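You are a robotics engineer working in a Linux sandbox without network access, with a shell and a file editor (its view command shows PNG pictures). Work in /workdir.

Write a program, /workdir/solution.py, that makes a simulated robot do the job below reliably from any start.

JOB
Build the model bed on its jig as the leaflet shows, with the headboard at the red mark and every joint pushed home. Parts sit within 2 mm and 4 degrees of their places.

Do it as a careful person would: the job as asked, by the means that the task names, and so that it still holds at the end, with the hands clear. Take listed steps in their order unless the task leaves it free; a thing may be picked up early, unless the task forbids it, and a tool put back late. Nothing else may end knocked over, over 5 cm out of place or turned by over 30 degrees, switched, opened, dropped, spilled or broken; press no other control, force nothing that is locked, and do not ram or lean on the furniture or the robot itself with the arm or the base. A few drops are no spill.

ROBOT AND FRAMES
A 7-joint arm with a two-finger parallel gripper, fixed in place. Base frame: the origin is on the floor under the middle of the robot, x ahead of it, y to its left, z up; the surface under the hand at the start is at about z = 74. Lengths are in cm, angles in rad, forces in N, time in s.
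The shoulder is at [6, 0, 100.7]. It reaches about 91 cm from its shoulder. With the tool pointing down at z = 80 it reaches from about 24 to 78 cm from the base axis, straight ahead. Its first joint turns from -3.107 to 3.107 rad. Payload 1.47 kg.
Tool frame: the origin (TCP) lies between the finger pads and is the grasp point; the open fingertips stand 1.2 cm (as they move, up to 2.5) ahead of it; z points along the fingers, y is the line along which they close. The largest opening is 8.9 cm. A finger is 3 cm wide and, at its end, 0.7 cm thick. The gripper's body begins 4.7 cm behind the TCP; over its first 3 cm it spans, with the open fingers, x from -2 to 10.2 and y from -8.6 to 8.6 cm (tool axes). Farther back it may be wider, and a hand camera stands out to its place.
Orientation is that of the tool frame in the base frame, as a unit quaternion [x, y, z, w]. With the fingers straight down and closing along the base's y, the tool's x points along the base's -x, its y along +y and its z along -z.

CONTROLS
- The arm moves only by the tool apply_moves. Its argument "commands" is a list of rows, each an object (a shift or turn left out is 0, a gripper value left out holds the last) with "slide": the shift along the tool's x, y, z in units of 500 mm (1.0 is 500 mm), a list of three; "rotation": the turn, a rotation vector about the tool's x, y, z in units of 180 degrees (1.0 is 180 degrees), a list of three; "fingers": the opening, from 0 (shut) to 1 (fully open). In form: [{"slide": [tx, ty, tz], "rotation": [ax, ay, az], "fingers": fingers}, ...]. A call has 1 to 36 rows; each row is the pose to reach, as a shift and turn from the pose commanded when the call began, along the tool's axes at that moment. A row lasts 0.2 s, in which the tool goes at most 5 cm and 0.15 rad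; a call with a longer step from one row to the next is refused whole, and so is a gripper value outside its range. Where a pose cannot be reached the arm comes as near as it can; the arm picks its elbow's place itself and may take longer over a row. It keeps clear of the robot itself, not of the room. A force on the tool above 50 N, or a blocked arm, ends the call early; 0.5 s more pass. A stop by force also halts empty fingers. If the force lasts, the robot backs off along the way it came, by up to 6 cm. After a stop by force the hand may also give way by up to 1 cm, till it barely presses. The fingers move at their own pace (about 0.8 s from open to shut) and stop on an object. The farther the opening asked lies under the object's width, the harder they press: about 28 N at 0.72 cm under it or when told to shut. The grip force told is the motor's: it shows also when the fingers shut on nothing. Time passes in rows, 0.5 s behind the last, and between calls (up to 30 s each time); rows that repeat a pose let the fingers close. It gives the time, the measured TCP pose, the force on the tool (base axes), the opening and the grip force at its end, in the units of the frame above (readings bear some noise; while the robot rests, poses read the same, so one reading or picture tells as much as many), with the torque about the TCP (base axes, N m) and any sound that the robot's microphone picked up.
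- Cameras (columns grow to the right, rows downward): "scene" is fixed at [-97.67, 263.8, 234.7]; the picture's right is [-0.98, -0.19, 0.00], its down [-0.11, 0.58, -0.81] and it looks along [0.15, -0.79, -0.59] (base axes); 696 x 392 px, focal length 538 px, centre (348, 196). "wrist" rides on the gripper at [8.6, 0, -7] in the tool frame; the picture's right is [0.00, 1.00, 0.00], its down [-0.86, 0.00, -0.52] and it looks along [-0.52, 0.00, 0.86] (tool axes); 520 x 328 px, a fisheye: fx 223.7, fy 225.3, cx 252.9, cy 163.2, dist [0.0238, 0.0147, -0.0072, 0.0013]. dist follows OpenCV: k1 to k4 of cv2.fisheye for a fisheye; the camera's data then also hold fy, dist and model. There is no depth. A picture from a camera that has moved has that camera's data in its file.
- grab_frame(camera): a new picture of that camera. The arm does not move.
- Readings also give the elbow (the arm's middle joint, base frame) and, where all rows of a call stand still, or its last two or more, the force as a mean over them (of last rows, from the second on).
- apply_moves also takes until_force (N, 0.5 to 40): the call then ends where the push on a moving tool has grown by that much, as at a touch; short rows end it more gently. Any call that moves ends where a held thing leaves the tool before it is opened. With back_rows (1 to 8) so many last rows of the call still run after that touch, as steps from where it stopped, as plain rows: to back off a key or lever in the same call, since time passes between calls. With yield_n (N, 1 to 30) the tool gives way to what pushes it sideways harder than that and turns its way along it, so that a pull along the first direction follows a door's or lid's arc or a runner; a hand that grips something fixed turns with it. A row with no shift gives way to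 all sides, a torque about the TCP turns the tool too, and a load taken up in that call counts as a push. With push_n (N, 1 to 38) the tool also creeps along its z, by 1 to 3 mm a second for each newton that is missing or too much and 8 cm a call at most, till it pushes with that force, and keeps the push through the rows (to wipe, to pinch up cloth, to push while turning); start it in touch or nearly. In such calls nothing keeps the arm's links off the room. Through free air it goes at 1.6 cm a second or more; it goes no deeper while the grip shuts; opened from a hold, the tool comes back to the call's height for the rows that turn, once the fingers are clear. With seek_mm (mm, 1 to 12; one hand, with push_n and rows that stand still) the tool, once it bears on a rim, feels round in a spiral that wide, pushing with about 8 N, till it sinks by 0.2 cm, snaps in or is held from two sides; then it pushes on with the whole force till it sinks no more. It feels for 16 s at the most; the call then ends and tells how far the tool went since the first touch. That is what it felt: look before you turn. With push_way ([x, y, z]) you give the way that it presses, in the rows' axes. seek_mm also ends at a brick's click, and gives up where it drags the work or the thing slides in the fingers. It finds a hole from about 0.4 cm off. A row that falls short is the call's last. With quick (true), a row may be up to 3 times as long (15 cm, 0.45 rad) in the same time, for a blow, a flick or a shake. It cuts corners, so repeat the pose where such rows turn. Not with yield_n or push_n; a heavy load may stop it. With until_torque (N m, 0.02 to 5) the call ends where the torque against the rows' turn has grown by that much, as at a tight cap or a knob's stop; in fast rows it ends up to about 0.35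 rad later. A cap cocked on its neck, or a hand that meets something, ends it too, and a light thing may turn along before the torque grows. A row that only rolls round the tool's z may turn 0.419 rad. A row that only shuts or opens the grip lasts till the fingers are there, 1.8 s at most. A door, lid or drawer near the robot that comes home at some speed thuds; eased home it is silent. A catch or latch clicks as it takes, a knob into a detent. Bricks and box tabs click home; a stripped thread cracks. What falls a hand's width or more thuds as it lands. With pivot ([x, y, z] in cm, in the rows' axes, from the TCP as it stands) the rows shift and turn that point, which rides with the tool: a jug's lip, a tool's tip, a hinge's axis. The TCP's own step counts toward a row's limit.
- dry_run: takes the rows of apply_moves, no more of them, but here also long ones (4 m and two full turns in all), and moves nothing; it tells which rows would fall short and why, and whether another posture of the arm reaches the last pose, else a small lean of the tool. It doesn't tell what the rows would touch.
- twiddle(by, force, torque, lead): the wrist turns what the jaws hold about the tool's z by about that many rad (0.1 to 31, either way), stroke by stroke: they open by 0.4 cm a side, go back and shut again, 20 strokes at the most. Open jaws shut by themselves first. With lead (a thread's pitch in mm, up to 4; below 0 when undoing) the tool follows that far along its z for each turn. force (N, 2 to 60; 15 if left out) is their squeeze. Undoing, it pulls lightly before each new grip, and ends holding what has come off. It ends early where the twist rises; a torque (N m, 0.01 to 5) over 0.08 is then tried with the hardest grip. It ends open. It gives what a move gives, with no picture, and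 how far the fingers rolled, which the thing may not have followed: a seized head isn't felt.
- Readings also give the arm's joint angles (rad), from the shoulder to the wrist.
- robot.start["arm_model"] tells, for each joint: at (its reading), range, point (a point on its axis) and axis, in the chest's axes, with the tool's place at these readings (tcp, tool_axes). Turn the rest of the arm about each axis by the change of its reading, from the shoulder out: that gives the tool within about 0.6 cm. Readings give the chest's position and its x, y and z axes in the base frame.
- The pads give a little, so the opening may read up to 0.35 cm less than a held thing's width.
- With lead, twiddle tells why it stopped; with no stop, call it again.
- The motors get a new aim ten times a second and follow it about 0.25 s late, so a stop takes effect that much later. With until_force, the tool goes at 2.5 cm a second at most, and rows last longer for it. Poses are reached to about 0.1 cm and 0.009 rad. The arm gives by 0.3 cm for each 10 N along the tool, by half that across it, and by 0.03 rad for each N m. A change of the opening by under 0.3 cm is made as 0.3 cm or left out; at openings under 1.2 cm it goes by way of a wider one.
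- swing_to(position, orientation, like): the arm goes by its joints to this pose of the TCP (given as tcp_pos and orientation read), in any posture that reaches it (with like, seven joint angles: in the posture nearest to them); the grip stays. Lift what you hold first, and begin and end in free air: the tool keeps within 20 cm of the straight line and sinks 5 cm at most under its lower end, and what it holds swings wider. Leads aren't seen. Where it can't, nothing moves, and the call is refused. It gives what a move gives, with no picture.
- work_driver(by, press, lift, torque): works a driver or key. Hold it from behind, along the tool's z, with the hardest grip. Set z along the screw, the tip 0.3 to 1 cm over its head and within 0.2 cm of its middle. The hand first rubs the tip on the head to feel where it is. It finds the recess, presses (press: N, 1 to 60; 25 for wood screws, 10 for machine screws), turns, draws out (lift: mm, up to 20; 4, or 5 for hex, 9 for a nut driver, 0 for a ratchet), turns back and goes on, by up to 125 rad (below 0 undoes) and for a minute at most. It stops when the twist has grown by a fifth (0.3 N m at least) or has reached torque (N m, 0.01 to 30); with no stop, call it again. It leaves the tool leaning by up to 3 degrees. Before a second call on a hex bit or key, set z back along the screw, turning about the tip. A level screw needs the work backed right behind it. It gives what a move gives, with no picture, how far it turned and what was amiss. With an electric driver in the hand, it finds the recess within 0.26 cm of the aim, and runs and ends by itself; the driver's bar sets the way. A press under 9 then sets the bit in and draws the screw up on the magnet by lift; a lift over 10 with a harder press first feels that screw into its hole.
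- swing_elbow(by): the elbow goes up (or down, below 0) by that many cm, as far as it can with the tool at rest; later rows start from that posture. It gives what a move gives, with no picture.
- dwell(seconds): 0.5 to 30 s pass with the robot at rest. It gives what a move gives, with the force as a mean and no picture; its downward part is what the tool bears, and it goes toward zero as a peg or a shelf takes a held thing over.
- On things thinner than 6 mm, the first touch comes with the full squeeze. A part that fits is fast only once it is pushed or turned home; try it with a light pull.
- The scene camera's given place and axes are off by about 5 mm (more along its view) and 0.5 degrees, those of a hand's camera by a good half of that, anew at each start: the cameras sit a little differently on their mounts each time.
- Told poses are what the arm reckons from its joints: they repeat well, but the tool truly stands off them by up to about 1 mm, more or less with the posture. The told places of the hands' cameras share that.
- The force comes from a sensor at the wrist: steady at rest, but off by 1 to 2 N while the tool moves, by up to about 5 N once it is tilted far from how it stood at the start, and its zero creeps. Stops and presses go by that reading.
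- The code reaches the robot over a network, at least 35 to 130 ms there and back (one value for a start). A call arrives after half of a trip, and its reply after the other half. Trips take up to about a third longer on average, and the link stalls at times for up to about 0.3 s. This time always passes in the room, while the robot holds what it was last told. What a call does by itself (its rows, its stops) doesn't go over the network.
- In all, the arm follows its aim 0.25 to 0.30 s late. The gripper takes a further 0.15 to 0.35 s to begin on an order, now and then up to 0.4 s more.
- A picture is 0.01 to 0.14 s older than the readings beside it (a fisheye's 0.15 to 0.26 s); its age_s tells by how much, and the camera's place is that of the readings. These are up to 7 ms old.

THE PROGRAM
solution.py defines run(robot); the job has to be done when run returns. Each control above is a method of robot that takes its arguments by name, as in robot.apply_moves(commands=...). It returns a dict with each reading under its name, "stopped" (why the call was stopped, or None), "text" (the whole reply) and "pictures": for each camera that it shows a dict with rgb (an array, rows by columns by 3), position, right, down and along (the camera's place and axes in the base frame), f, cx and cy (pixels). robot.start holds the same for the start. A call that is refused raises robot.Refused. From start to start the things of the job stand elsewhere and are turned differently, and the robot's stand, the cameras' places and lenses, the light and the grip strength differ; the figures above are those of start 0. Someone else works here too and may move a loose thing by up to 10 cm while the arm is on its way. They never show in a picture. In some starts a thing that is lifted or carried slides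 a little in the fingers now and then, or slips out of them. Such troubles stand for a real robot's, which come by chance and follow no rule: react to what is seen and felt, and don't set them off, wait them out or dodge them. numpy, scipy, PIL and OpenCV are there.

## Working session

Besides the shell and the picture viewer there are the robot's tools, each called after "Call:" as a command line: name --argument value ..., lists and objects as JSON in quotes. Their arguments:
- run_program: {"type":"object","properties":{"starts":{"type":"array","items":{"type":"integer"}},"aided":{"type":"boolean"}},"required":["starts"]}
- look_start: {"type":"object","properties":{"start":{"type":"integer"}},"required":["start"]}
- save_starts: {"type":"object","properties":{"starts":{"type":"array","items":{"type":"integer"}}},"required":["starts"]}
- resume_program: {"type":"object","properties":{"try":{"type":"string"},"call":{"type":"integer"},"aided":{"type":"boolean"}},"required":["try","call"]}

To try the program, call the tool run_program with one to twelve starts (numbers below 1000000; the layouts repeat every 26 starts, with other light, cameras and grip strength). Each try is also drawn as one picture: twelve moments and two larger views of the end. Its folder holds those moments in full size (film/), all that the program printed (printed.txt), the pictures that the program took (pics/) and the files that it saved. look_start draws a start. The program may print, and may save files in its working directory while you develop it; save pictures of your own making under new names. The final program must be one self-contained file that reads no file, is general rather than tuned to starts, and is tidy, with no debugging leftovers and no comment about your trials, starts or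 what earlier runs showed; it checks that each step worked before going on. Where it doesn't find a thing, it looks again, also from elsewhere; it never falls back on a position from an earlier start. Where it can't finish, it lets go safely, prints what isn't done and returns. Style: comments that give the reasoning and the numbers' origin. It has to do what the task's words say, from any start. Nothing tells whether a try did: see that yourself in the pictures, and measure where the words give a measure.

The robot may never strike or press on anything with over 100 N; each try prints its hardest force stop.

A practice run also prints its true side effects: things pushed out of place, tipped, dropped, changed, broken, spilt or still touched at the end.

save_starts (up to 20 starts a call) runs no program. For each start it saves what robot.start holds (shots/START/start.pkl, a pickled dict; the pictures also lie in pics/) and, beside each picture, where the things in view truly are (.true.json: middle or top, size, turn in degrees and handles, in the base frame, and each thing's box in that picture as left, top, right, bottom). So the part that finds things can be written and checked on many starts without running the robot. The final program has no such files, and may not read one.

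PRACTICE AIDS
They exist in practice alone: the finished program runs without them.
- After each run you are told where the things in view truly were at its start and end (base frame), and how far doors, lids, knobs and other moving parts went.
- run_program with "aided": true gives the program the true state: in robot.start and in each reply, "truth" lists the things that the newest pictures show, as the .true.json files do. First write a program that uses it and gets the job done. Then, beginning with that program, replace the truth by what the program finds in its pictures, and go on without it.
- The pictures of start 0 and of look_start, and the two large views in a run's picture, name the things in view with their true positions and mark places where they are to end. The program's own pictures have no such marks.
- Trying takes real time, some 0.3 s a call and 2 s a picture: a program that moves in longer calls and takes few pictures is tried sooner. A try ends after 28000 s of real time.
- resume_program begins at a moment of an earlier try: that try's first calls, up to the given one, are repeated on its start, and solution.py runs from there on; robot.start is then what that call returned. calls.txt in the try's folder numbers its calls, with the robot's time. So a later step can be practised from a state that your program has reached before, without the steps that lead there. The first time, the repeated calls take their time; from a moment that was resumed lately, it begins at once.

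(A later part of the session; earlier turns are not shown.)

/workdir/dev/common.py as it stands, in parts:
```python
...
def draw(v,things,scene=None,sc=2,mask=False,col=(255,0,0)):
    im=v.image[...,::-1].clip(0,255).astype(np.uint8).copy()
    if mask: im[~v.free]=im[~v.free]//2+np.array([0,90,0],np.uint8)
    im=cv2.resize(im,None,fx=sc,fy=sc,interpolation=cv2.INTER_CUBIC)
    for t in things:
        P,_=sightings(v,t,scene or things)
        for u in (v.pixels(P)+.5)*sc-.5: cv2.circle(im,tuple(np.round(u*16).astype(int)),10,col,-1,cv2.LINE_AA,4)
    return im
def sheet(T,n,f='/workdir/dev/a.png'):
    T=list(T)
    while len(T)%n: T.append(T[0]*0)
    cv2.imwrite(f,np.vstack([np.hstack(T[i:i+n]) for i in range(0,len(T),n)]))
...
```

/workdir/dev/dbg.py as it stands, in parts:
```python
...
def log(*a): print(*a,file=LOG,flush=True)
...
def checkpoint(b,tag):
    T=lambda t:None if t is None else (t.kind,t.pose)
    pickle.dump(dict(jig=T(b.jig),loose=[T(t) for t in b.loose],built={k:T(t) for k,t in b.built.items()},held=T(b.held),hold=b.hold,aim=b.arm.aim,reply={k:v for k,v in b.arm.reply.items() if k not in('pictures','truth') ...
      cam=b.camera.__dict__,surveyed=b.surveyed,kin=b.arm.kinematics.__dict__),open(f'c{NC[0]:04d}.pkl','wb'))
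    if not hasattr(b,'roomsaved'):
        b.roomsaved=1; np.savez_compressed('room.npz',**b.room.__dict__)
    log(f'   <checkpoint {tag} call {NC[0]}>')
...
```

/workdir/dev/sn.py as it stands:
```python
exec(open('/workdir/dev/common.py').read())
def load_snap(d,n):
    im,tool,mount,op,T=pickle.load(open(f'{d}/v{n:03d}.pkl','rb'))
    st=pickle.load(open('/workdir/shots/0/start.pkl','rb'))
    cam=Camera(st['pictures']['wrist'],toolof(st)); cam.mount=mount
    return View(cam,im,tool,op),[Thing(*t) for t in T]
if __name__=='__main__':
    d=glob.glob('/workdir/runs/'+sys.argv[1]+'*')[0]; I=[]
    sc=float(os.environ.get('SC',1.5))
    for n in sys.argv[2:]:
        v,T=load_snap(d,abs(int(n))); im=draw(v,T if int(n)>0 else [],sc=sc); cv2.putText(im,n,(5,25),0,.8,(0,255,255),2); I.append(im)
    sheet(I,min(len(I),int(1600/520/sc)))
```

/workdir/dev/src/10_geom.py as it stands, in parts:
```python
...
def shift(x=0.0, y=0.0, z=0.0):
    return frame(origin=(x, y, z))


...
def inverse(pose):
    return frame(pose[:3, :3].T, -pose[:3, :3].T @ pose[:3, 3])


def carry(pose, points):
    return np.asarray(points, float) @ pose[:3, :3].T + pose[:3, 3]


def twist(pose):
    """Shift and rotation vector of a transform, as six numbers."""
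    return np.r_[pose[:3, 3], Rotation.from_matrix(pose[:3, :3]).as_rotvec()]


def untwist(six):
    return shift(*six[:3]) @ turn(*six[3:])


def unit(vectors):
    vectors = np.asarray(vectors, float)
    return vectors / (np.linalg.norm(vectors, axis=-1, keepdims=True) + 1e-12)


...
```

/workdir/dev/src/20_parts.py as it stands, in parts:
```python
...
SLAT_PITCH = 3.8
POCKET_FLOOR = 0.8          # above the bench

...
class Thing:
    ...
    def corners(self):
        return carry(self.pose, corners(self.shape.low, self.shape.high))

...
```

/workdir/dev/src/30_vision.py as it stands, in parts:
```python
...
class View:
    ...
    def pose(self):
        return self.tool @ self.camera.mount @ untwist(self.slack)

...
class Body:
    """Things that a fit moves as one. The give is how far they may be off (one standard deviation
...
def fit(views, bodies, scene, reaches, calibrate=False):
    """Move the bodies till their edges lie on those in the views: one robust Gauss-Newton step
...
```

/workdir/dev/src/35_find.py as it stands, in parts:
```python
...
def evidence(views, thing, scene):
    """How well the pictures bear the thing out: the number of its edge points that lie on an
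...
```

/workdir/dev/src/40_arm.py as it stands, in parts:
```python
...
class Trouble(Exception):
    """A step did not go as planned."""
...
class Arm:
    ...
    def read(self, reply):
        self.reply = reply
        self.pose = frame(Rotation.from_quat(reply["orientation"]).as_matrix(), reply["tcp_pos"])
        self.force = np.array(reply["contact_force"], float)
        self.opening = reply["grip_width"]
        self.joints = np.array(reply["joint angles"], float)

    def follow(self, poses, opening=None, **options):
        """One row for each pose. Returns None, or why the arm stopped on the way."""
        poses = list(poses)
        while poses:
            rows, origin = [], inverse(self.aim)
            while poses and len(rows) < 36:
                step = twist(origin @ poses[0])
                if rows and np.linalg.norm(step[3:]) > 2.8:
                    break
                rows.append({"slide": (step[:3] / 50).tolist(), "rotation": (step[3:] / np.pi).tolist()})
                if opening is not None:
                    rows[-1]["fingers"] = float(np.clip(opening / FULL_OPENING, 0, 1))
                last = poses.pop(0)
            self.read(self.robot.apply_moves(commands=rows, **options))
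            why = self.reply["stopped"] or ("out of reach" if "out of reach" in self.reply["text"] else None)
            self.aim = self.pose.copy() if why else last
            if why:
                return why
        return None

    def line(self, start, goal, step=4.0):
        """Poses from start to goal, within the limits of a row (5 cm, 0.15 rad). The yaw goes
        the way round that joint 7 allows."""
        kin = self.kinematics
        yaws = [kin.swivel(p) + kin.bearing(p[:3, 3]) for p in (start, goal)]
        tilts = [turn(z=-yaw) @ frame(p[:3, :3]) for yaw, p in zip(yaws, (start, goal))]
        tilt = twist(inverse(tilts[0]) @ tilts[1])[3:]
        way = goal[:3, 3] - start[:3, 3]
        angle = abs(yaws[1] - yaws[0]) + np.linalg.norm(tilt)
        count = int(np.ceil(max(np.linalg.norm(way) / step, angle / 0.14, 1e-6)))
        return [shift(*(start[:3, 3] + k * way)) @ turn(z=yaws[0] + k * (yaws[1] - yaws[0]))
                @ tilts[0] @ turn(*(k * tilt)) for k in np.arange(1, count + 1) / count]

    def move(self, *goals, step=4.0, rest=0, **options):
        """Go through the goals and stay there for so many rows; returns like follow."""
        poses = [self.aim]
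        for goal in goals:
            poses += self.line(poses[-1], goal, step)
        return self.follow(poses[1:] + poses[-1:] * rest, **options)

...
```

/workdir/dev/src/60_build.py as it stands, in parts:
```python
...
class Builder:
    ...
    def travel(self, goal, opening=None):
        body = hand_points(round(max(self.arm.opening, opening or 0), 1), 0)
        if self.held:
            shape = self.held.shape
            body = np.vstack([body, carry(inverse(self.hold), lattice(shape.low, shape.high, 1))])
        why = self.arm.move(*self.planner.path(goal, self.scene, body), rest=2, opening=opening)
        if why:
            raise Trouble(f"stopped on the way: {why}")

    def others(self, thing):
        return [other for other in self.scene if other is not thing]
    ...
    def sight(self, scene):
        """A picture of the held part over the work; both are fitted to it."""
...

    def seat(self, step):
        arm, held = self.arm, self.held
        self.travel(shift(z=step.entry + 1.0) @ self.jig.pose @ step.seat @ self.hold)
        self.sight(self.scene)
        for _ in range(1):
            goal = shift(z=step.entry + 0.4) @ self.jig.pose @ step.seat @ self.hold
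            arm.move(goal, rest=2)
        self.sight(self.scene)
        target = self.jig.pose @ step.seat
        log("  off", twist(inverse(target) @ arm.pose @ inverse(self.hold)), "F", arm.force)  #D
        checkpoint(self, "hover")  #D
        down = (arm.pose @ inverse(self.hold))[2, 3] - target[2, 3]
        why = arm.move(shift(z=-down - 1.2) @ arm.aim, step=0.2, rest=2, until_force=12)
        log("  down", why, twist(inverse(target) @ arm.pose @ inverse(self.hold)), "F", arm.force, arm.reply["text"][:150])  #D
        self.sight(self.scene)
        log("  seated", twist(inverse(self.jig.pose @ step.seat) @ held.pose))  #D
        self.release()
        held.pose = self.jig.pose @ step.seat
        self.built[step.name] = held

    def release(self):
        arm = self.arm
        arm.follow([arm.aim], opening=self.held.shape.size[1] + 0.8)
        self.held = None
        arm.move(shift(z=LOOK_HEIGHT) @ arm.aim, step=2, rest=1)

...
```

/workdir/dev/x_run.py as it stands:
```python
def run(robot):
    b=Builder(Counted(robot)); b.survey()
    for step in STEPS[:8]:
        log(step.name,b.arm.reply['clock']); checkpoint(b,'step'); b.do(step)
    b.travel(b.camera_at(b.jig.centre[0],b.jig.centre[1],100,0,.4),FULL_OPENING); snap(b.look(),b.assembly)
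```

View /workdir/dev/a.png

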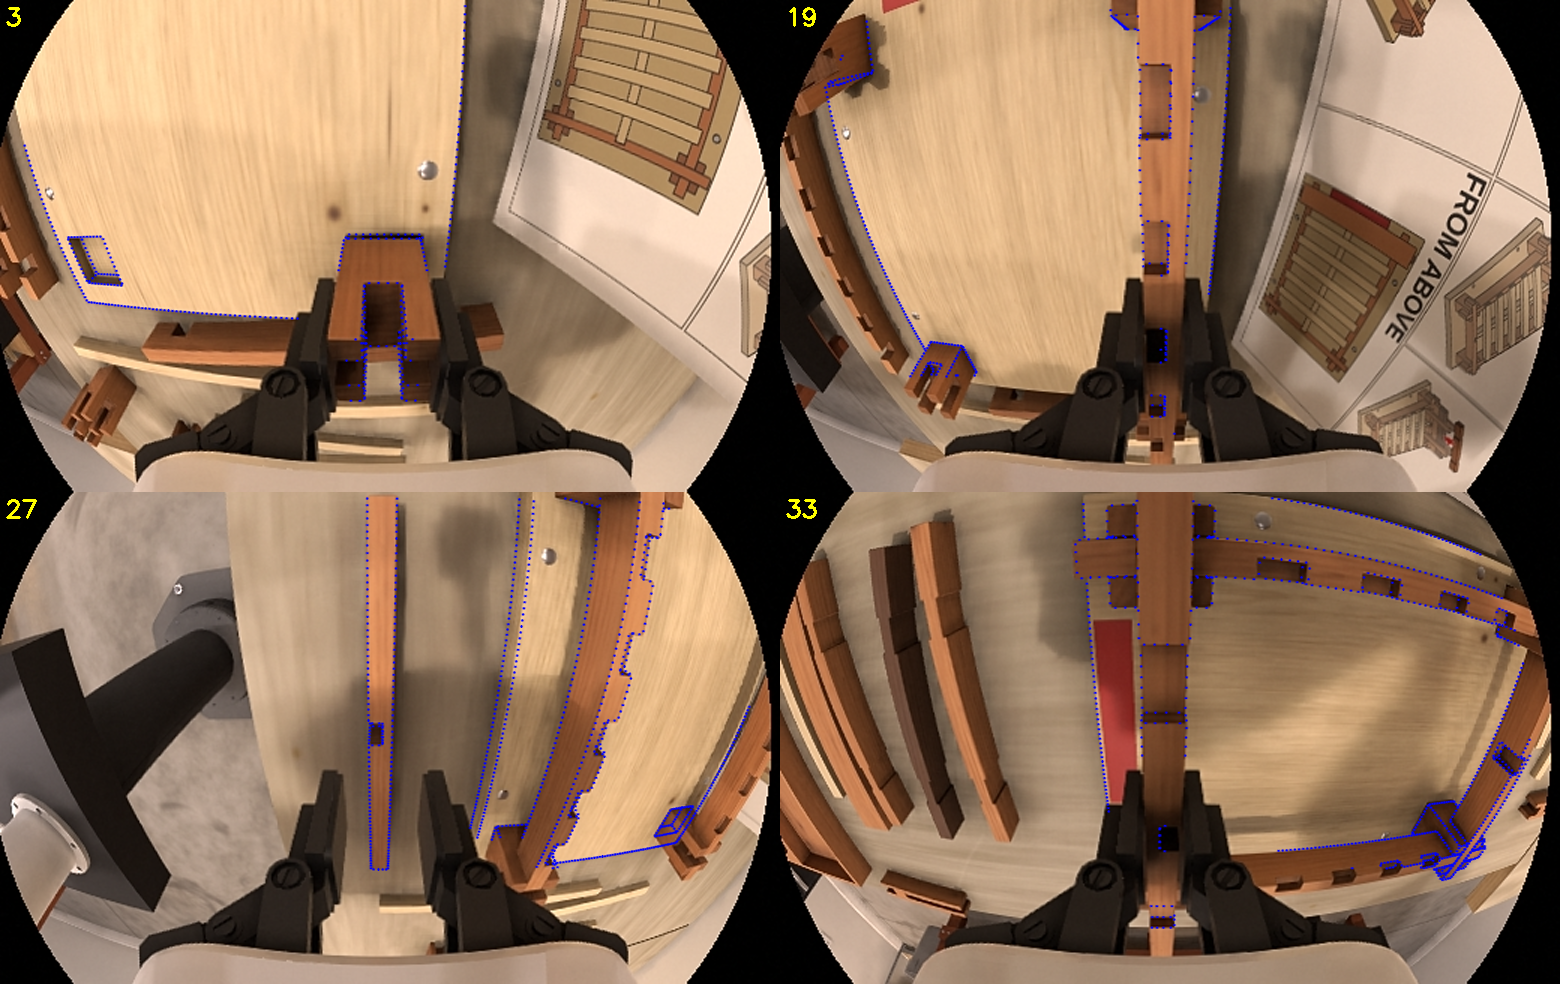

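```bash
cd /workdir
python3 - <<'E'
import re
def sub(f,a,b):
    s=open(f).read(); assert a in s,(f,a); open(f,'w').write(s.replace(a,b))
sub('dev/src/20_parts.py','POCKET_FLOOR = 0.8 ','POCKET_FLOOR = 1.0 ')
sub('dev/src/40_arm.py','''            self.aim = self.pose.copy() if why else last
            if why:
                return why
''','''            if why:
                self.aim = self.halted(sent)
                return why
            self.aim = sent[-1]
''')
sub('dev/src/40_arm.py','rows, origin = [], inverse(self.aim)','rows, sent, origin = [], [self.aim], inverse(self.aim)')
sub('dev/src/40_arm.py','last = poses.pop(0)','sent.append(poses.pop(0))')
sub('dev/src/40_arm.py','''    def line(self''','''    def halted(self, sent):
        """After a stop, the pose commanded lies on the rows' line, as far along as the tool got."""
        points = np.array([pose[:3, 3] for pose in sent])
        way = unit(points[-1] - points[0])
        aim = shift(*(way * (way @ (self.pose[:3, 3] - points[0])))) @ sent[0]
        error = twist(inverse(aim) @ self.pose)
        return aim if np.abs(error[:3]).max() < 0.3 and np.abs(error[3:]).max() < 0.02 else self.pose.copy()

    def settle(self):
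        """In free air the tool scatters evenly round the pose commanded, which tells where that is."""
        self.aim = self.aim @ untwist(0.5 * twist(inverse(self.aim) @ self.pose))

    def line(self''')
s=open('dev/src/60_build.py').read()
s=s.replace('''            raise Trouble(f"stopped on the way: {why}")
''','''            raise Trouble(f"stopped on the way: {why}")
        self.arm.settle()
''')
a=s.index('    def seat(self'); b=s.index('    def release(')
s=s[:a]+'''    def align(self, pose):
        """Bring the held part to the pose, going by the readings."""
        arm, shape = self.arm, self.held.shape
        foot = corners(shape.low, shape.high)[::2]
        for _ in range(4):
            now = arm.pose @ inverse(self.hold)
            miss = np.abs(carry(inverse(pose) @ now, foot) - foot).max(0)
            if miss[:2].max() < 0.06 and miss[2] < 0.2:
                break
            arm.move(pose @ inverse(now) @ arm.aim, step=1, rest=1)
        log("  align", _, twist(inverse(pose) @ arm.pose @ inverse(self.hold)))  #D

    def seat(self, step):
        arm, held = self.arm, self.held
        self.travel(shift(z=step.entry + 1.0) @ self.jig.pose @ step.seat @ self.hold)
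        self.sight(self.scene)
        self.align(shift(z=step.entry + 0.4) @ self.jig.pose @ step.seat)
        target = self.jig.pose @ step.seat
        checkpoint(self, "hover")  #D
        f0 = arm.force; prof = []
        for k in range(60):
            why = arm.move(shift(z=-0.2) @ arm.aim, step=0.2, rest=2)
            e = twist(inverse(target) @ arm.pose @ inverse(self.hold))
            prof.append(f"{e[2]:.2f}:{(arm.force - f0)[2]:.0f}/{np.linalg.norm((arm.force - f0)[:2]):.0f}")
            if arm.reply.get("sound") or "sound" in arm.reply["text"] or "click" in arm.reply["text"]: log(arm.reply["text"])
            if why or (arm.force - f0)[2] > 22: break
        log("  prof", " ".join(prof), why, e)
        self.sight(self.scene)
        log("  seated", twist(inverse(self.jig.pose @ step.seat) @ held.pose))  #D
        arm.move(shift(z=0.6) @ arm.aim, rest=1)
        self.release()
        held.pose = self.jig.pose @ step.seat
        self.built[step.name] = held

'''+s[b:]
open('dev/src/60_build.py','w').write(s)
sub('dev/x_run.py','STEPS[:8]','STEPS')
E
dev/mk.sh dev/dbg.py dev/x_run.py
```

```text
(no output)
```

Call:
run_program --starts '[0]'

```text
start 0: the program ran to its end; ended at 1093 s after 742 calls; force stops 0; side effects: none; picture: runs/011_start0/film.png
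truly, at the start (base frame, cm): model leg middle [47.2, 35.2, 76.8], turned -20.0 degrees; model leg middle [47.3, 44.5, 76.8], turned -52.0 degrees; model leg middle [41.8, -12.8, 76.8], turned 90.0 degrees; model leg middle [47.2, -8.5, 76.8], turned 21.0 degrees; long side rail middle [42.2, 16.6, 75.3], turned 86.0 degrees; long side rail middle [47.2, 17.1, 75.3], turned -91.0 degrees; foot rail middle [67.6, 0.5, 75.3], turned -174.0 degrees; notched head rail middle [63.5, 36.5, 75.3], turned 177.0 degrees; centre beam middle [57.3, -3.9, 74.7], turned -1.0 degrees; model slat middle [69.8, -7.7, 74.5], turned 4.0 degrees; model slat middle [65.6, -13.5, 74.5], turned -9.0 degrees; model slat middle [66.0, -18.5, 74.5], turned 1.0 degrees; model slat middle [68.6, -22.7, 74.5], turned -6.0 degrees; model slat middle [64.3, 59.9, 74.5], turned 1.0 degrees; forked post middle [41.8, 55.9, 75.0], turned -7.0 degrees; forked post middle [52.8, -19.9, 75.0], turned -1.0 degrees
truly, at the end (base frame, cm): model leg middle [55.3, 6.1, 77.8], turned 0.0 degrees; model leg middle [72.3, 6.1, 77.8], turned 0.0 degrees; model leg middle [72.3, 29.1, 77.8], turned -180.0 degrees; model leg middle [55.3, 29.1, 77.8], turned 90.0 degrees; long side rail middle [72.4, 17.6, 79.3], turned 90.0 degrees; long side rail middle [55.4, 17.6, 79.3], turned -90.0 degrees; foot rail middle [63.9, 6.1, 79.3], turned 0.0 degrees; notched head rail middle [63.9, 29.1, 79.3], turned -180.0 degrees; centre beam middle [63.9, 17.5, 79.3], turned 90.0 degrees; model slat middle [63.9, 13.8, 80.5], turned 0.0 degrees; model slat middle [63.9, 10.0, 80.5], turned 0.0 degrees; model slat middle [63.9, 21.4, 80.5], turned 0.0 degrees; model slat middle [63.9, 17.6, 80.5], turned 0.0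 degrees; model slat middle [63.9, 25.2, 80.5], turned 0.0 degrees; forked post middle [69.4, 29.1, 83.8], turned -90.0 degrees; forked post middle [58.4, 29.1, 83.8], turned -90.0 degrees
```

```bash
cd /workdir; grep -v '^   [<\[]' runs/011_start0/log.txt | grep -v '  hand\| pick' | sed -E 's/( -?[0-9.]+:-?[01]\/[012]){3,}( -?[0-9.]+:-?[01]\/[012])/ ..\2/; s/stopped in row.*tool got/STOP/' | cut -c1-200; tail -3 runs/011_start0/log.txt
```

```text
survey 20 [63.818 17.526 73.932 -0.001 -0.     1.571] [ 8.603 -0.077 -7.207]
foot leg, right 47.0
  align 1 [-0.024  0.043 -0.018 -0.006  0.002 -0.001]
  prof .. 0.01:-0/0 -0.09:2/0 -0.09:6/1 -0.10:9/3 -0.10:12/4 -0.11:15/7 -0.12:17/6 -0.13:18/7 -0.13:21/9 -0.18:24/10 None [-0.084 -0.097 -0.178 -0.006  0.002 -0.001]
  seated [-0.098 -0.068 -0.107 -0.002 -0.002 -0.002]
head leg, right 107.3
  align 1 [-0.036  0.022 -0.001  0.003 -0.003 -0.002]
  prof 0.98:-0/0 0.78:0/0 0.58:0/0 0.48:2/1 0.15:-0/0 0.01:-0/0 -0.12:2/0 -0.13:5/1 -0.13:7/3 -0.14:9/3 -0.14:13/8 -0.15:14/7 -0.15:16/8 -0.16:19/10 -0.16:22/12 -0.33:23/13 None [ 0.003 -0.082 -0.33  
  seated [-0.039 -0.041 -0.136  0.005 -0.008 -0.002]
foot leg, left 149.1
  align 1 [-0.054 -0.055  0.015  0.003  0.004  0.003]
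  prof 1.00:0/0 0.75:0/0 0.66:0/0 0.56:3/1 0.55:7/3 0.55:12/6 0.54:17/8 0.52:21/10 0.43:24/11 None [-0.088 -0.019  0.435  0.     0.007  0.003]
  seated [-0.062 -0.033  0.507 -0.002 -0.004  0.002]
head leg, left 178.1
  align 3 [-0.04  -0.033 -0.039 -0.002  0.006 -0.003]
  prof 0.95:0/0 0.72:-0/0 0.64:-0/0 0.53:2/1 0.18:-0/0 -0.04:-0/0 -0.09:3/1 -0.09:6/3 -0.09:10/4 -0.09:14/7 -0.09:18/9 -0.13:21/11 -0.26:23/11 None [-0.071 -0.05  -0.258 -0.004  0.01  -0.002]
  seated [-0.162 -0.01  -0.196  0.001 -0.013 -0.002]
right side rail 217.7
  align 1 [-0.02  -0.01  -0.034 -0.001 -0.003 -0.002]
  prof .. 0.02:0/0 0.02:3/1 0.01:6/2 0.02:8/2 0.02:11/4 0.01:14/5 0.01:16/7 0.01:19/9 0.01:22/11 None [ 0.024 -0.103  0.007 -0.005 -0.005 -0.002]
  seated [ 0.005 -0.115 -0.038 -0.007  0.006 -0.001]
left side rail 266.6
  align 3 [-0.017 -0.074 -0.052  0.001 -0.002 -0.004]
  prof .. -0.01:0/0 -0.03:2/0 -0.03:8/2 -0.03:12/5 -0.03:16/7 -0.03:20/9 -0.04:23/9 None [-0.007  0.005 -0.042  0.004 -0.002 -0.004]
  seated [-0.008  0.03  -0.044  0.003 -0.004 -0.001]
foot rail 314.4
  set down STOP [ 0.008 -0.077 -0.029  0.001 -0.003  0.003] F [ 0.9 -0.3  0.3]
  align 2 [ 0.027 -0.019 -0.034 -0.001  0.001  0.004]
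  prof .. 1.14:0/0 1.11:2/0 0.99:4/0 0.75:4/0 0.59:5/0 0.34:3/0 0.20:3/0 -0.09:4/2 -0.09:6/0 -0.09:10/5 -0.09:13/4 -0.09:16/6 -0.09:20/8 -0.10:23/10 None [ 0.081  0.015 -0.104 -0.003 -0.007  0.004]
  seated [-0.061 -0.011 -0.073 -0.004  0.006  0.002]
head rail 386.9
  align 2 [ 0.023 -0.037 -0.02   0.001  0.003 -0.001]
  prof .. 0.14:0/0 0.04:2/0 0.04:3/1 0.03:8/4 0.03:10/5 0.03:13/7 0.01:16/9 0.01:18/8 -0.00:21/10 -0.03:24/12 None [-0.116 -0.073 -0.03  -0.001  0.009 -0.001]
  seated [ 0.012 -0.061 -0.001 -0.002 -0.005 -0.002]
centre beam 436.4
  align 2 [-0.041  0.016  0.034 -0.007  0.001 -0.001]
  prof .. 1.57:0/0 1.46:2/2 1.14:0/1 0.95:0/1 0.73:0/1 0.58:0/1 0.36:0/1 0.17:0/1 0.00:1/1 -0.10:3/2 -0.17:4/1 -0.18:7/3 -0.18:11/5 -0.19:14/7 -0.19:18/9 -0.20:20/9 -0.20:24/12 None [-0.029 -0.102 -0.
  seated [-0.05  -0.075 -0.195 -0.008  0.005 -0.002]
slat 1 483.1
  align 2 [-0.032  0.009 -0.025 -0.004  0.006 -0.002]
  prof .. 0.04:1/0 -0.00:3/0 -0.05:5/2 -0.05:8/3 -0.06:11/3 -0.06:14/5 -0.05:18/7 -0.04:21/10 -0.14:23/11 None [-0.194  0.005 -0.145 -0.002  0.014 -0.002]
  seated [-0.06  -0.013 -0.109 -0.003  0.005 -0.001]
slat 2 520.2
  align 1 [-0.026  0.03   0.024  0.     0.001 -0.   ]
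  prof 0.80:-0/0 0.57:-0/0 0.38:0/0 0.31:2/1 0.27:4/2 0.18:6/3 0.18:10/3 0.18:11/4 0.17:15/6 -0.09:15/6 -0.09:18/8 -0.10:21/10 -0.13:24/11 None [-0.162 -0.065 -0.126 -0.002  0.007 -0.002]
  seated [-0.058 -0.035 -0.114 -0.002  0.003 -0.001]
slat 3 555.2
  align 1 [-0.014  0.003 -0.003 -0.001 -0.003  0.003]
  prof .. 0.15:0/0 0.03:3/0 -0.02:5/1 -0.02:7/2 -0.02:11/4 -0.02:14/6 -0.03:17/8 -0.03:20/10 -0.04:22/10 None [-0.111 -0.057 -0.043 -0.001  0.003  0.001]
  seated [-0.043 -0.016 -0.035 -0.002 -0.004  0.001]
slat 4 591.0
  align 2 [ 0.001  0.016 -0.027  0.001 -0.002  0.003]
  prof .. 0.01:1/0 -0.03:4/1 -0.03:7/3 -0.04:10/4 -0.02:13/6 -0.03:15/6 -0.03:18/8 -0.03:22/10 -0.04:25/13 None [-0.089 -0.054 -0.037  0.001  0.002 -0.001]
  seated [-0.045 -0.02  -0.066  0.    -0.001 -0.   ]
slat 5 628.6
  set down STOP [-0.001  0.083 -0.033 -0.005 -0.001  0.003] F [-0.8 -0.6 -1. ]
  align 1 [ 0.034 -0.02   0.011 -0.001 -0.004  0.002]
  prof .. 0.18:-0/0 0.09:2/1 0.04:5/0 0.00:7/2 0.00:11/4 0.00:14/6 -0.01:16/7 0.02:19/9 0.01:22/9 -0.09:24/10 None [-0.137 -0.03  -0.089 -0.001  0.004 -0.   ]
  seated [-0.061 -0.035 -0.063 -0.001  0.    -0.001]
right post 684.8
  set down STOP [-0.029 -0.029  0.043  0.002 -0.003 -0.   ] F [-0.7 -0.6  1.2]
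  align 1 [ 0.017  0.01  -0.02   0.002  0.    -0.001]
  prof .. 0.03:-0/1 0.02:3/1 0.02:5/2 0.02:8/3 0.02:10/5 0.01:12/5 -0.00:14/5 -0.01:16/6 -0.01:18/7 -0.02:19/6 -0.05:21/6 -0.13:22/5 None [-0.523 -0.037 -0.127 -0.003  0.014 -0.007]
  seated [ 0.082 -0.048 -0.132 -0.003 -0.036 -0.005]
left post 765.2
  set down STOP [ 0.013 -0.007  0.015  0.001 -0.003 -0.001] F [1.3 0.1 1.6]
  align 1 [-0.043 -0.026 -0.052  0.001  0.001  0.003]
  prof .. 0.43:0/0 0.40:3/1 -0.03:0/1 -0.03:3/2 -0.03:5/3 -0.01:8/4 -0.02:11/5 -0.04:14/5 -0.03:16/5 -0.04:19/4 -0.08:21/4 -0.16:22/4 None [-0.571 -0.099 -0.162 -0.001  0.015 -0.001]
  seated [-0.203 -0.035 -0.191  0.004 -0.007 -0.005]
plank 1 838.0
  align 1 [ 0.024 -0.022 -0.014 -0.002  0.    -0.001]
  prof .. 0.06:0/0 0.04:3/1 0.03:5/2 0.03:7/3 0.02:10/4 0.02:12/4 0.01:15/5 -0.00:18/7 -0.02:21/9 -0.04:23/11 None [-0.063 -0.107 -0.041  0.006  0.012  0.001]
  seated [-0.074 -0.161  0.036  0.007  0.001 -0.002]
plank 2 923.1
  align 3 [ 0.053 -0.037  0.069  0.005 -0.003  0.001]
  prof .. 0.15:0/0 0.03:2/0 0.03:4/1 0.02:6/2 0.03:9/2 0.02:11/2 0.02:14/3 0.00:17/5 -0.03:19/6 -0.05:22/8 None [-0.078 -0.197 -0.048  0.005  0.007  0.001]
  seated [-0.113 -0.214 -0.001  0.006 -0.004  0.   ]
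plank 3 994.4
  align 1 [-0.035  0.02   0.019  0.002  0.004  0.   ]
  prof .. 0.10:1/0 0.05:3/1 0.04:6/1 0.03:8/2 0.02:10/2 0.03:12/4 0.02:15/4 0.01:17/5 -0.01:20/6 -0.02:23/8 None [-0.175 -0.328 -0.023  0.002  0.02   0.004]
  seated [-0.239 -0.323 -0.09   0.004  0.02   0.001]
cap 1048.4
  align 3 [-0.004 -0.032  0.057 -0.008  0.004 -0.   ]
  prof 0.82:0/1 0.63:0/0 0.47:2/0 0.23:0/0 0.02:1/0 0.00:4/1 -0.02:5/0 0.00:8/0 0.00:10/1 0.00:13/1 -0.00:15/2 0.02:17/2 0.01:19/3 -0.03:22/2 -0.03:23/3 None [-0.186 -0.445 -0.031 -0.011  0.03   0.003
  seated [-0.176 -0.453 -0.038 -0.007  0.009 -0.002]
  hand [ 0.054  0.    -0.047 -0.006 -0.022  0.003] work [ 0.099 -0.02  -0.154 -0.001  0.001 -0.001] ev 78/84
  seated [-0.176 -0.453 -0.038 -0.007  0.009 -0.002]
   [v69 call 742]
```

View /workdir/runs/011_start0/film.png

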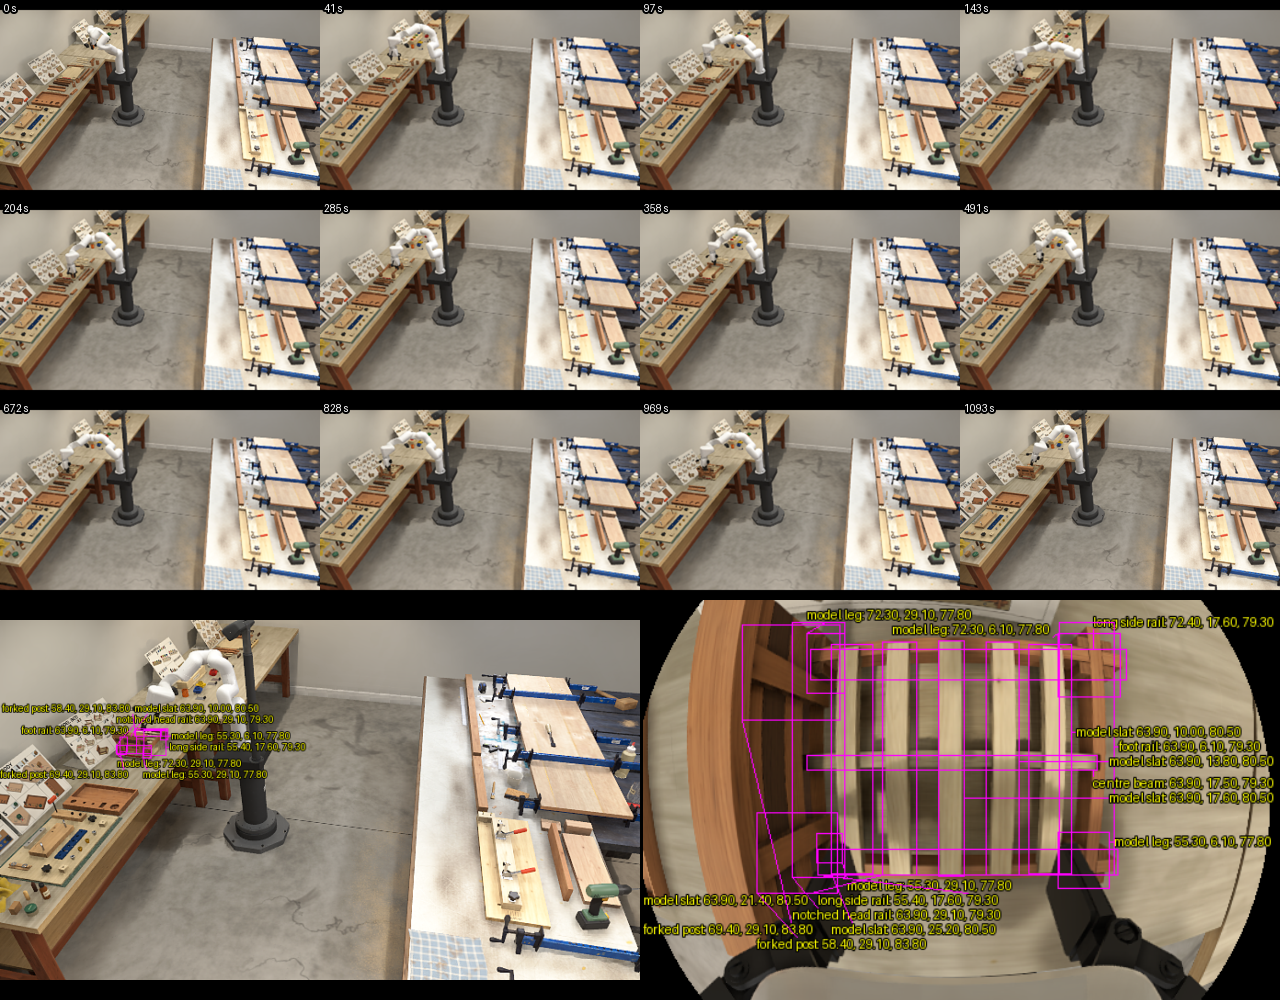

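```bash
cd /workdir
cat > dev/t6.py <<'E'
__name__='x'
exec(open('/workdir/dev/sn.py').read())
d=glob.glob('/workdir/runs/011*')[0]
v,T=load_snap(d,69)
fit([v],[Body(T,(.3,.3,.2,.003,.003,.005))],T,(8,6,4,3,2,2))
N=[t.pose for t in T]
B=[Body([t],(.15,.15,.05,.01,.01,.01),t.pose) for t in T]
sd=fit([v],B,T,(5,4,3,2,2,2))
for t,b,s in list(zip(T,B,sd))[-7:]: print(t.kind,b.moved,s,np.round(evidence([v],t,T)))
I=[draw(v,T,sc=1.5)]
for n in (52,56,67):
    v,T=load_snap(d,n); I.append(draw(v,T,sc=1.5))
sheet(I,2)
E
python3 dev/t6.py; grep -A12 'right post' runs/011_start0/log.txt | cut -c1-170 | head -14
```

```text
slat [ 0.116 -0.013 -0.02  -0.001 -0.002  0.001] [0.058 0.022 0.048 0.009 0.009 0.004] [145. 170.]
post [-0.039 -0.064 -0.005  0.004 -0.001  0.004] [0.038 0.058 0.049 0.009 0.006 0.009] [78. 94.]
post [ 0.03  -0.047 -0.006  0.004  0.001 -0.003] [0.041 0.062 0.049 0.009 0.006 0.009] [ 79. 100.]
cherry plank [-0.014 -0.01  -0.004 -0.006  0.    -0.001] [0.024 0.03  0.043 0.007 0.007 0.005] [123. 149.]
dark plank [-0.015  0.007  0.008  0.006 -0.    -0.   ] [0.028 0.034 0.043 0.007 0.008 0.006] [117. 144.]
cherry plank [-0.043 -0.042  0.     0.    -0.    -0.   ] [0.032 0.038 0.044 0.01  0.008 0.007] [56. 63.]
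cap [-0.    -0.034 -0.038  0.004  0.001  0.   ] [0.15  0.052 0.042 0.006 0.006 0.007] [128. 155.]
right post 684.8
   <checkpoint step call 465>
   [v47 call 467]
 pick post cost 5.0 moved [-0.011 -0.018 -0.   ] ev 229/263 None err [ 0.048  0.019  0.045 -0.002  0.     0.004] w 2.4 28.0 [-0.9 -0.8  0.6]
   [v48 call 473]
  hand [ 0.002  0.04   0.069 -0.    -0.003  0.002] work [-0.006  0.062  0.039 -0.     0.002 -0.001] ev 127/177
  set down stopped in row 7: the force on the tool changed by as much as was asked; the commanded pose now lies on the row's line, as far along as the tool got [-0.029 -0
   [v49 call 479]
 pick post cost 0.3 moved [-0.146 -0.042  0.002] ev 186/263 None err [ 0.032 -0.047 -0.033  0.001 -0.001 -0.004] w 2.4 28.0 [ 1.  -0.8  0.2]
   [v50 call 484]
  hand [-0.098 -0.019  0.038 -0.004  0.004  0.001] work [ 0.037  0.1   -0.099 -0.002  0.001 -0.001] ev 155/213
  align 1 [ 0.017  0.01  -0.02   0.002  0.    -0.001]
   <checkpoint hover call 485>
```

View /workdir/dev/a.png

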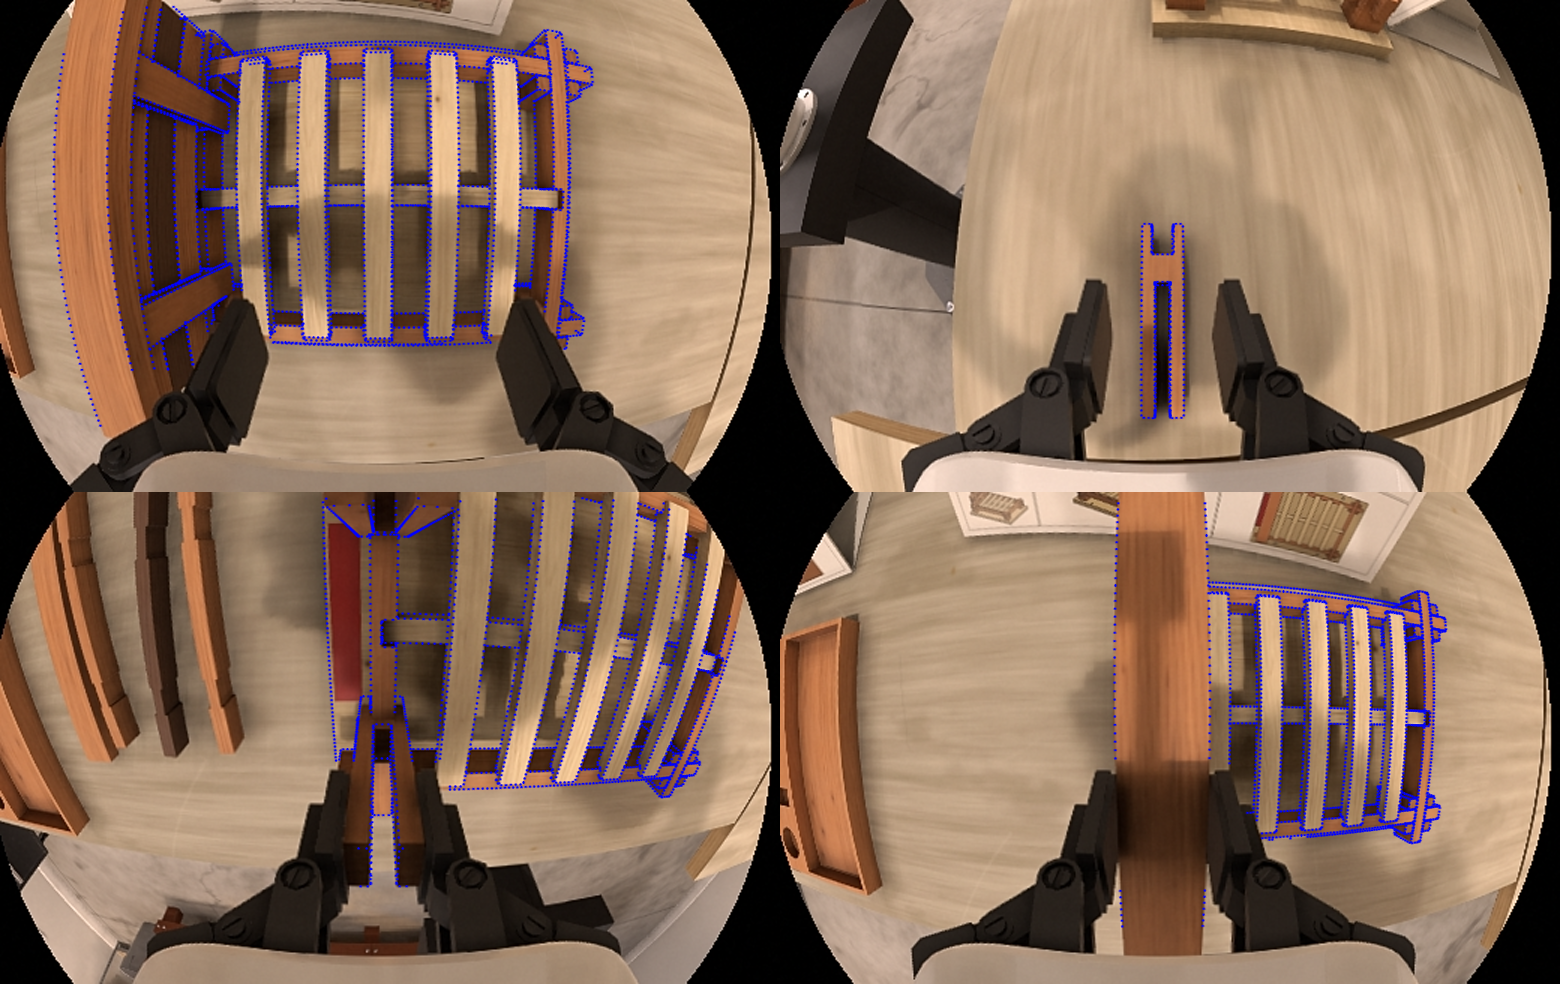

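```bash
cd /workdir && grep -v '^   [<\[]' runs/011_start0/log.txt | awk '/^[a-z]/{name=$0;n=0} /  hand/{n++; if(n==1||name~/post|foot rail|slat 5/&&n==2) print substr(name,1,12), $0}' | sed 's/  */ /g' | cut -c1-150
```

```text
foot leg, ri hand [-0.066 0.032 0.032 0.004 0.004 -0. ] work [-0.025 0.002 0.035 -0. 0. -0. ] ev 104/141
head leg, ri hand [-0.07 0.051 0.071 0.004 0.009 -0. ] work [-0.031 -0.006 0.027 -0. 0. 0.002] ev 108/144
foot leg, le hand [-0.1 0.028 0.007 -0.002 0.005 0.002] work [ 0.018 0.011 0.025 -0.001 0.001 0.001] ev 97/141
head leg, le hand [-0.085 0.031 0.029 0.003 0.012 0.001] work [ 0.023 -0.048 0.039 -0.001 0.001 0.001] ev 106/141
right side r hand [ 0.007 0.029 -0.047 -0.001 0.001 0.001] work [ 0.001 -0.006 0.01 -0.001 0. 0. ] ev 103/121
left side ra hand [ 0. 0.044 -0.04 0.001 -0.003 0.002] work [0.045 0.066 0.071 0. 0.001 0.001] ev 78/95
foot rail 31 hand [-0.079 0.045 0.051 0.002 -0.007 0.001] work [-0.045 -0.012 0.073 0.001 -0.001 -0.001] ev 44/51
foot rail 31 hand [-0.045 0.013 -0.031 0. -0. -0.002] work [-0.029 -0.004 0.056 -0. 0.002 0.001] ev 52/57
head rail 38 hand [ 0.009 0.027 0.001 0.001 -0.003 0.001] work [-0.031 -0.023 0.005 -0.001 0.002 0.001] ev 69/81
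centre beam hand [ 0. -0.04 0.093 -0. -0.01 0.001] work [ 0.062 0.032 0.036 -0. 0. -0.001] ev 62/69
slat 1 483.1 hand [-0.011 0.034 0.014 -0. -0.005 -0.001] work [ 0.017 0.003 0.022 0.002 0.002 -0. ] ev 78/90
slat 2 520.2 hand [ 0.013 0.023 -0.033 0. -0.007 -0.001] work [ 0.026 0.009 0.02 0.001 0.002 -0. ] ev 73/88
slat 3 555.2 hand [-0.01 -0.016 -0.016 0. -0.014 -0.002] work [ 0.017 0.038 0.014 -0.001 0.001 -0. ] ev 69/79
slat 4 591.0 hand [ 0.03 0.012 -0.029 -0. -0.009 -0.003] work [ 0.032 0.056 0.01 -0.001 0.001 -0. ] ev 67/85
slat 5 628.6 hand [-0.024 0.006 0.007 -0.003 0. 0.001] work [ 0.004 -0.04 0.063 0. 0.001 -0.001] ev 87/90
slat 5 628.6 hand [ 0.005 -0.015 -0.045 0.001 -0.013 -0.003] work [ 0.015 0.067 0. -0.003 0. -0. ] ev 69/79
right post 6 hand [ 0.002 0.04 0.069 -0. -0.003 0.002] work [-0.006 0.062 0.039 -0. 0.002 -0.001] ev 127/177
right post 6 hand [-0.098 -0.019 0.038 -0.004 0.004 0.001] work [ 0.037 0.1 -0.099 -0.002 0.001 -0.001] ev 155/213
left post 76 hand [-0.023 0.01 0.007 0.003 -0.002 0.001] work [ 0.038 -0.037 0.056 0. 0.001 0.001] ev 120/177
left post 76 hand [-0.069 0.046 0.039 0.006 0.005 -0. ] work [ 0.068 0.051 -0.039 -0.003 0.001 -0.001] ev 167/218
plank 1 838. hand [-0.037 0.086 -0.01 -0.001 0. 0.002] work [ 0.084 0.093 -0.043 -0.002 0.001 -0.001] ev 70/89
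plank 2 923. hand [-0.058 0.016 0.008 -0.003 -0.003 0.003] work [ 0.068 0.085 -0.069 -0.002 0.003 -0.002] ev 72/88
plank 3 994. hand [ 0.037 0.019 -0.007 -0.002 -0.006 0.002] work [ 0.113 0.066 -0.059 -0.003 0.002 -0.001] ev 79/94
cap 1048.4 hand [-0.031 0.027 0.032 0.001 0.008 -0.001] work [ 0.103 0.061 -0.116 -0.001 0.001 0. ] ev 74/82
```

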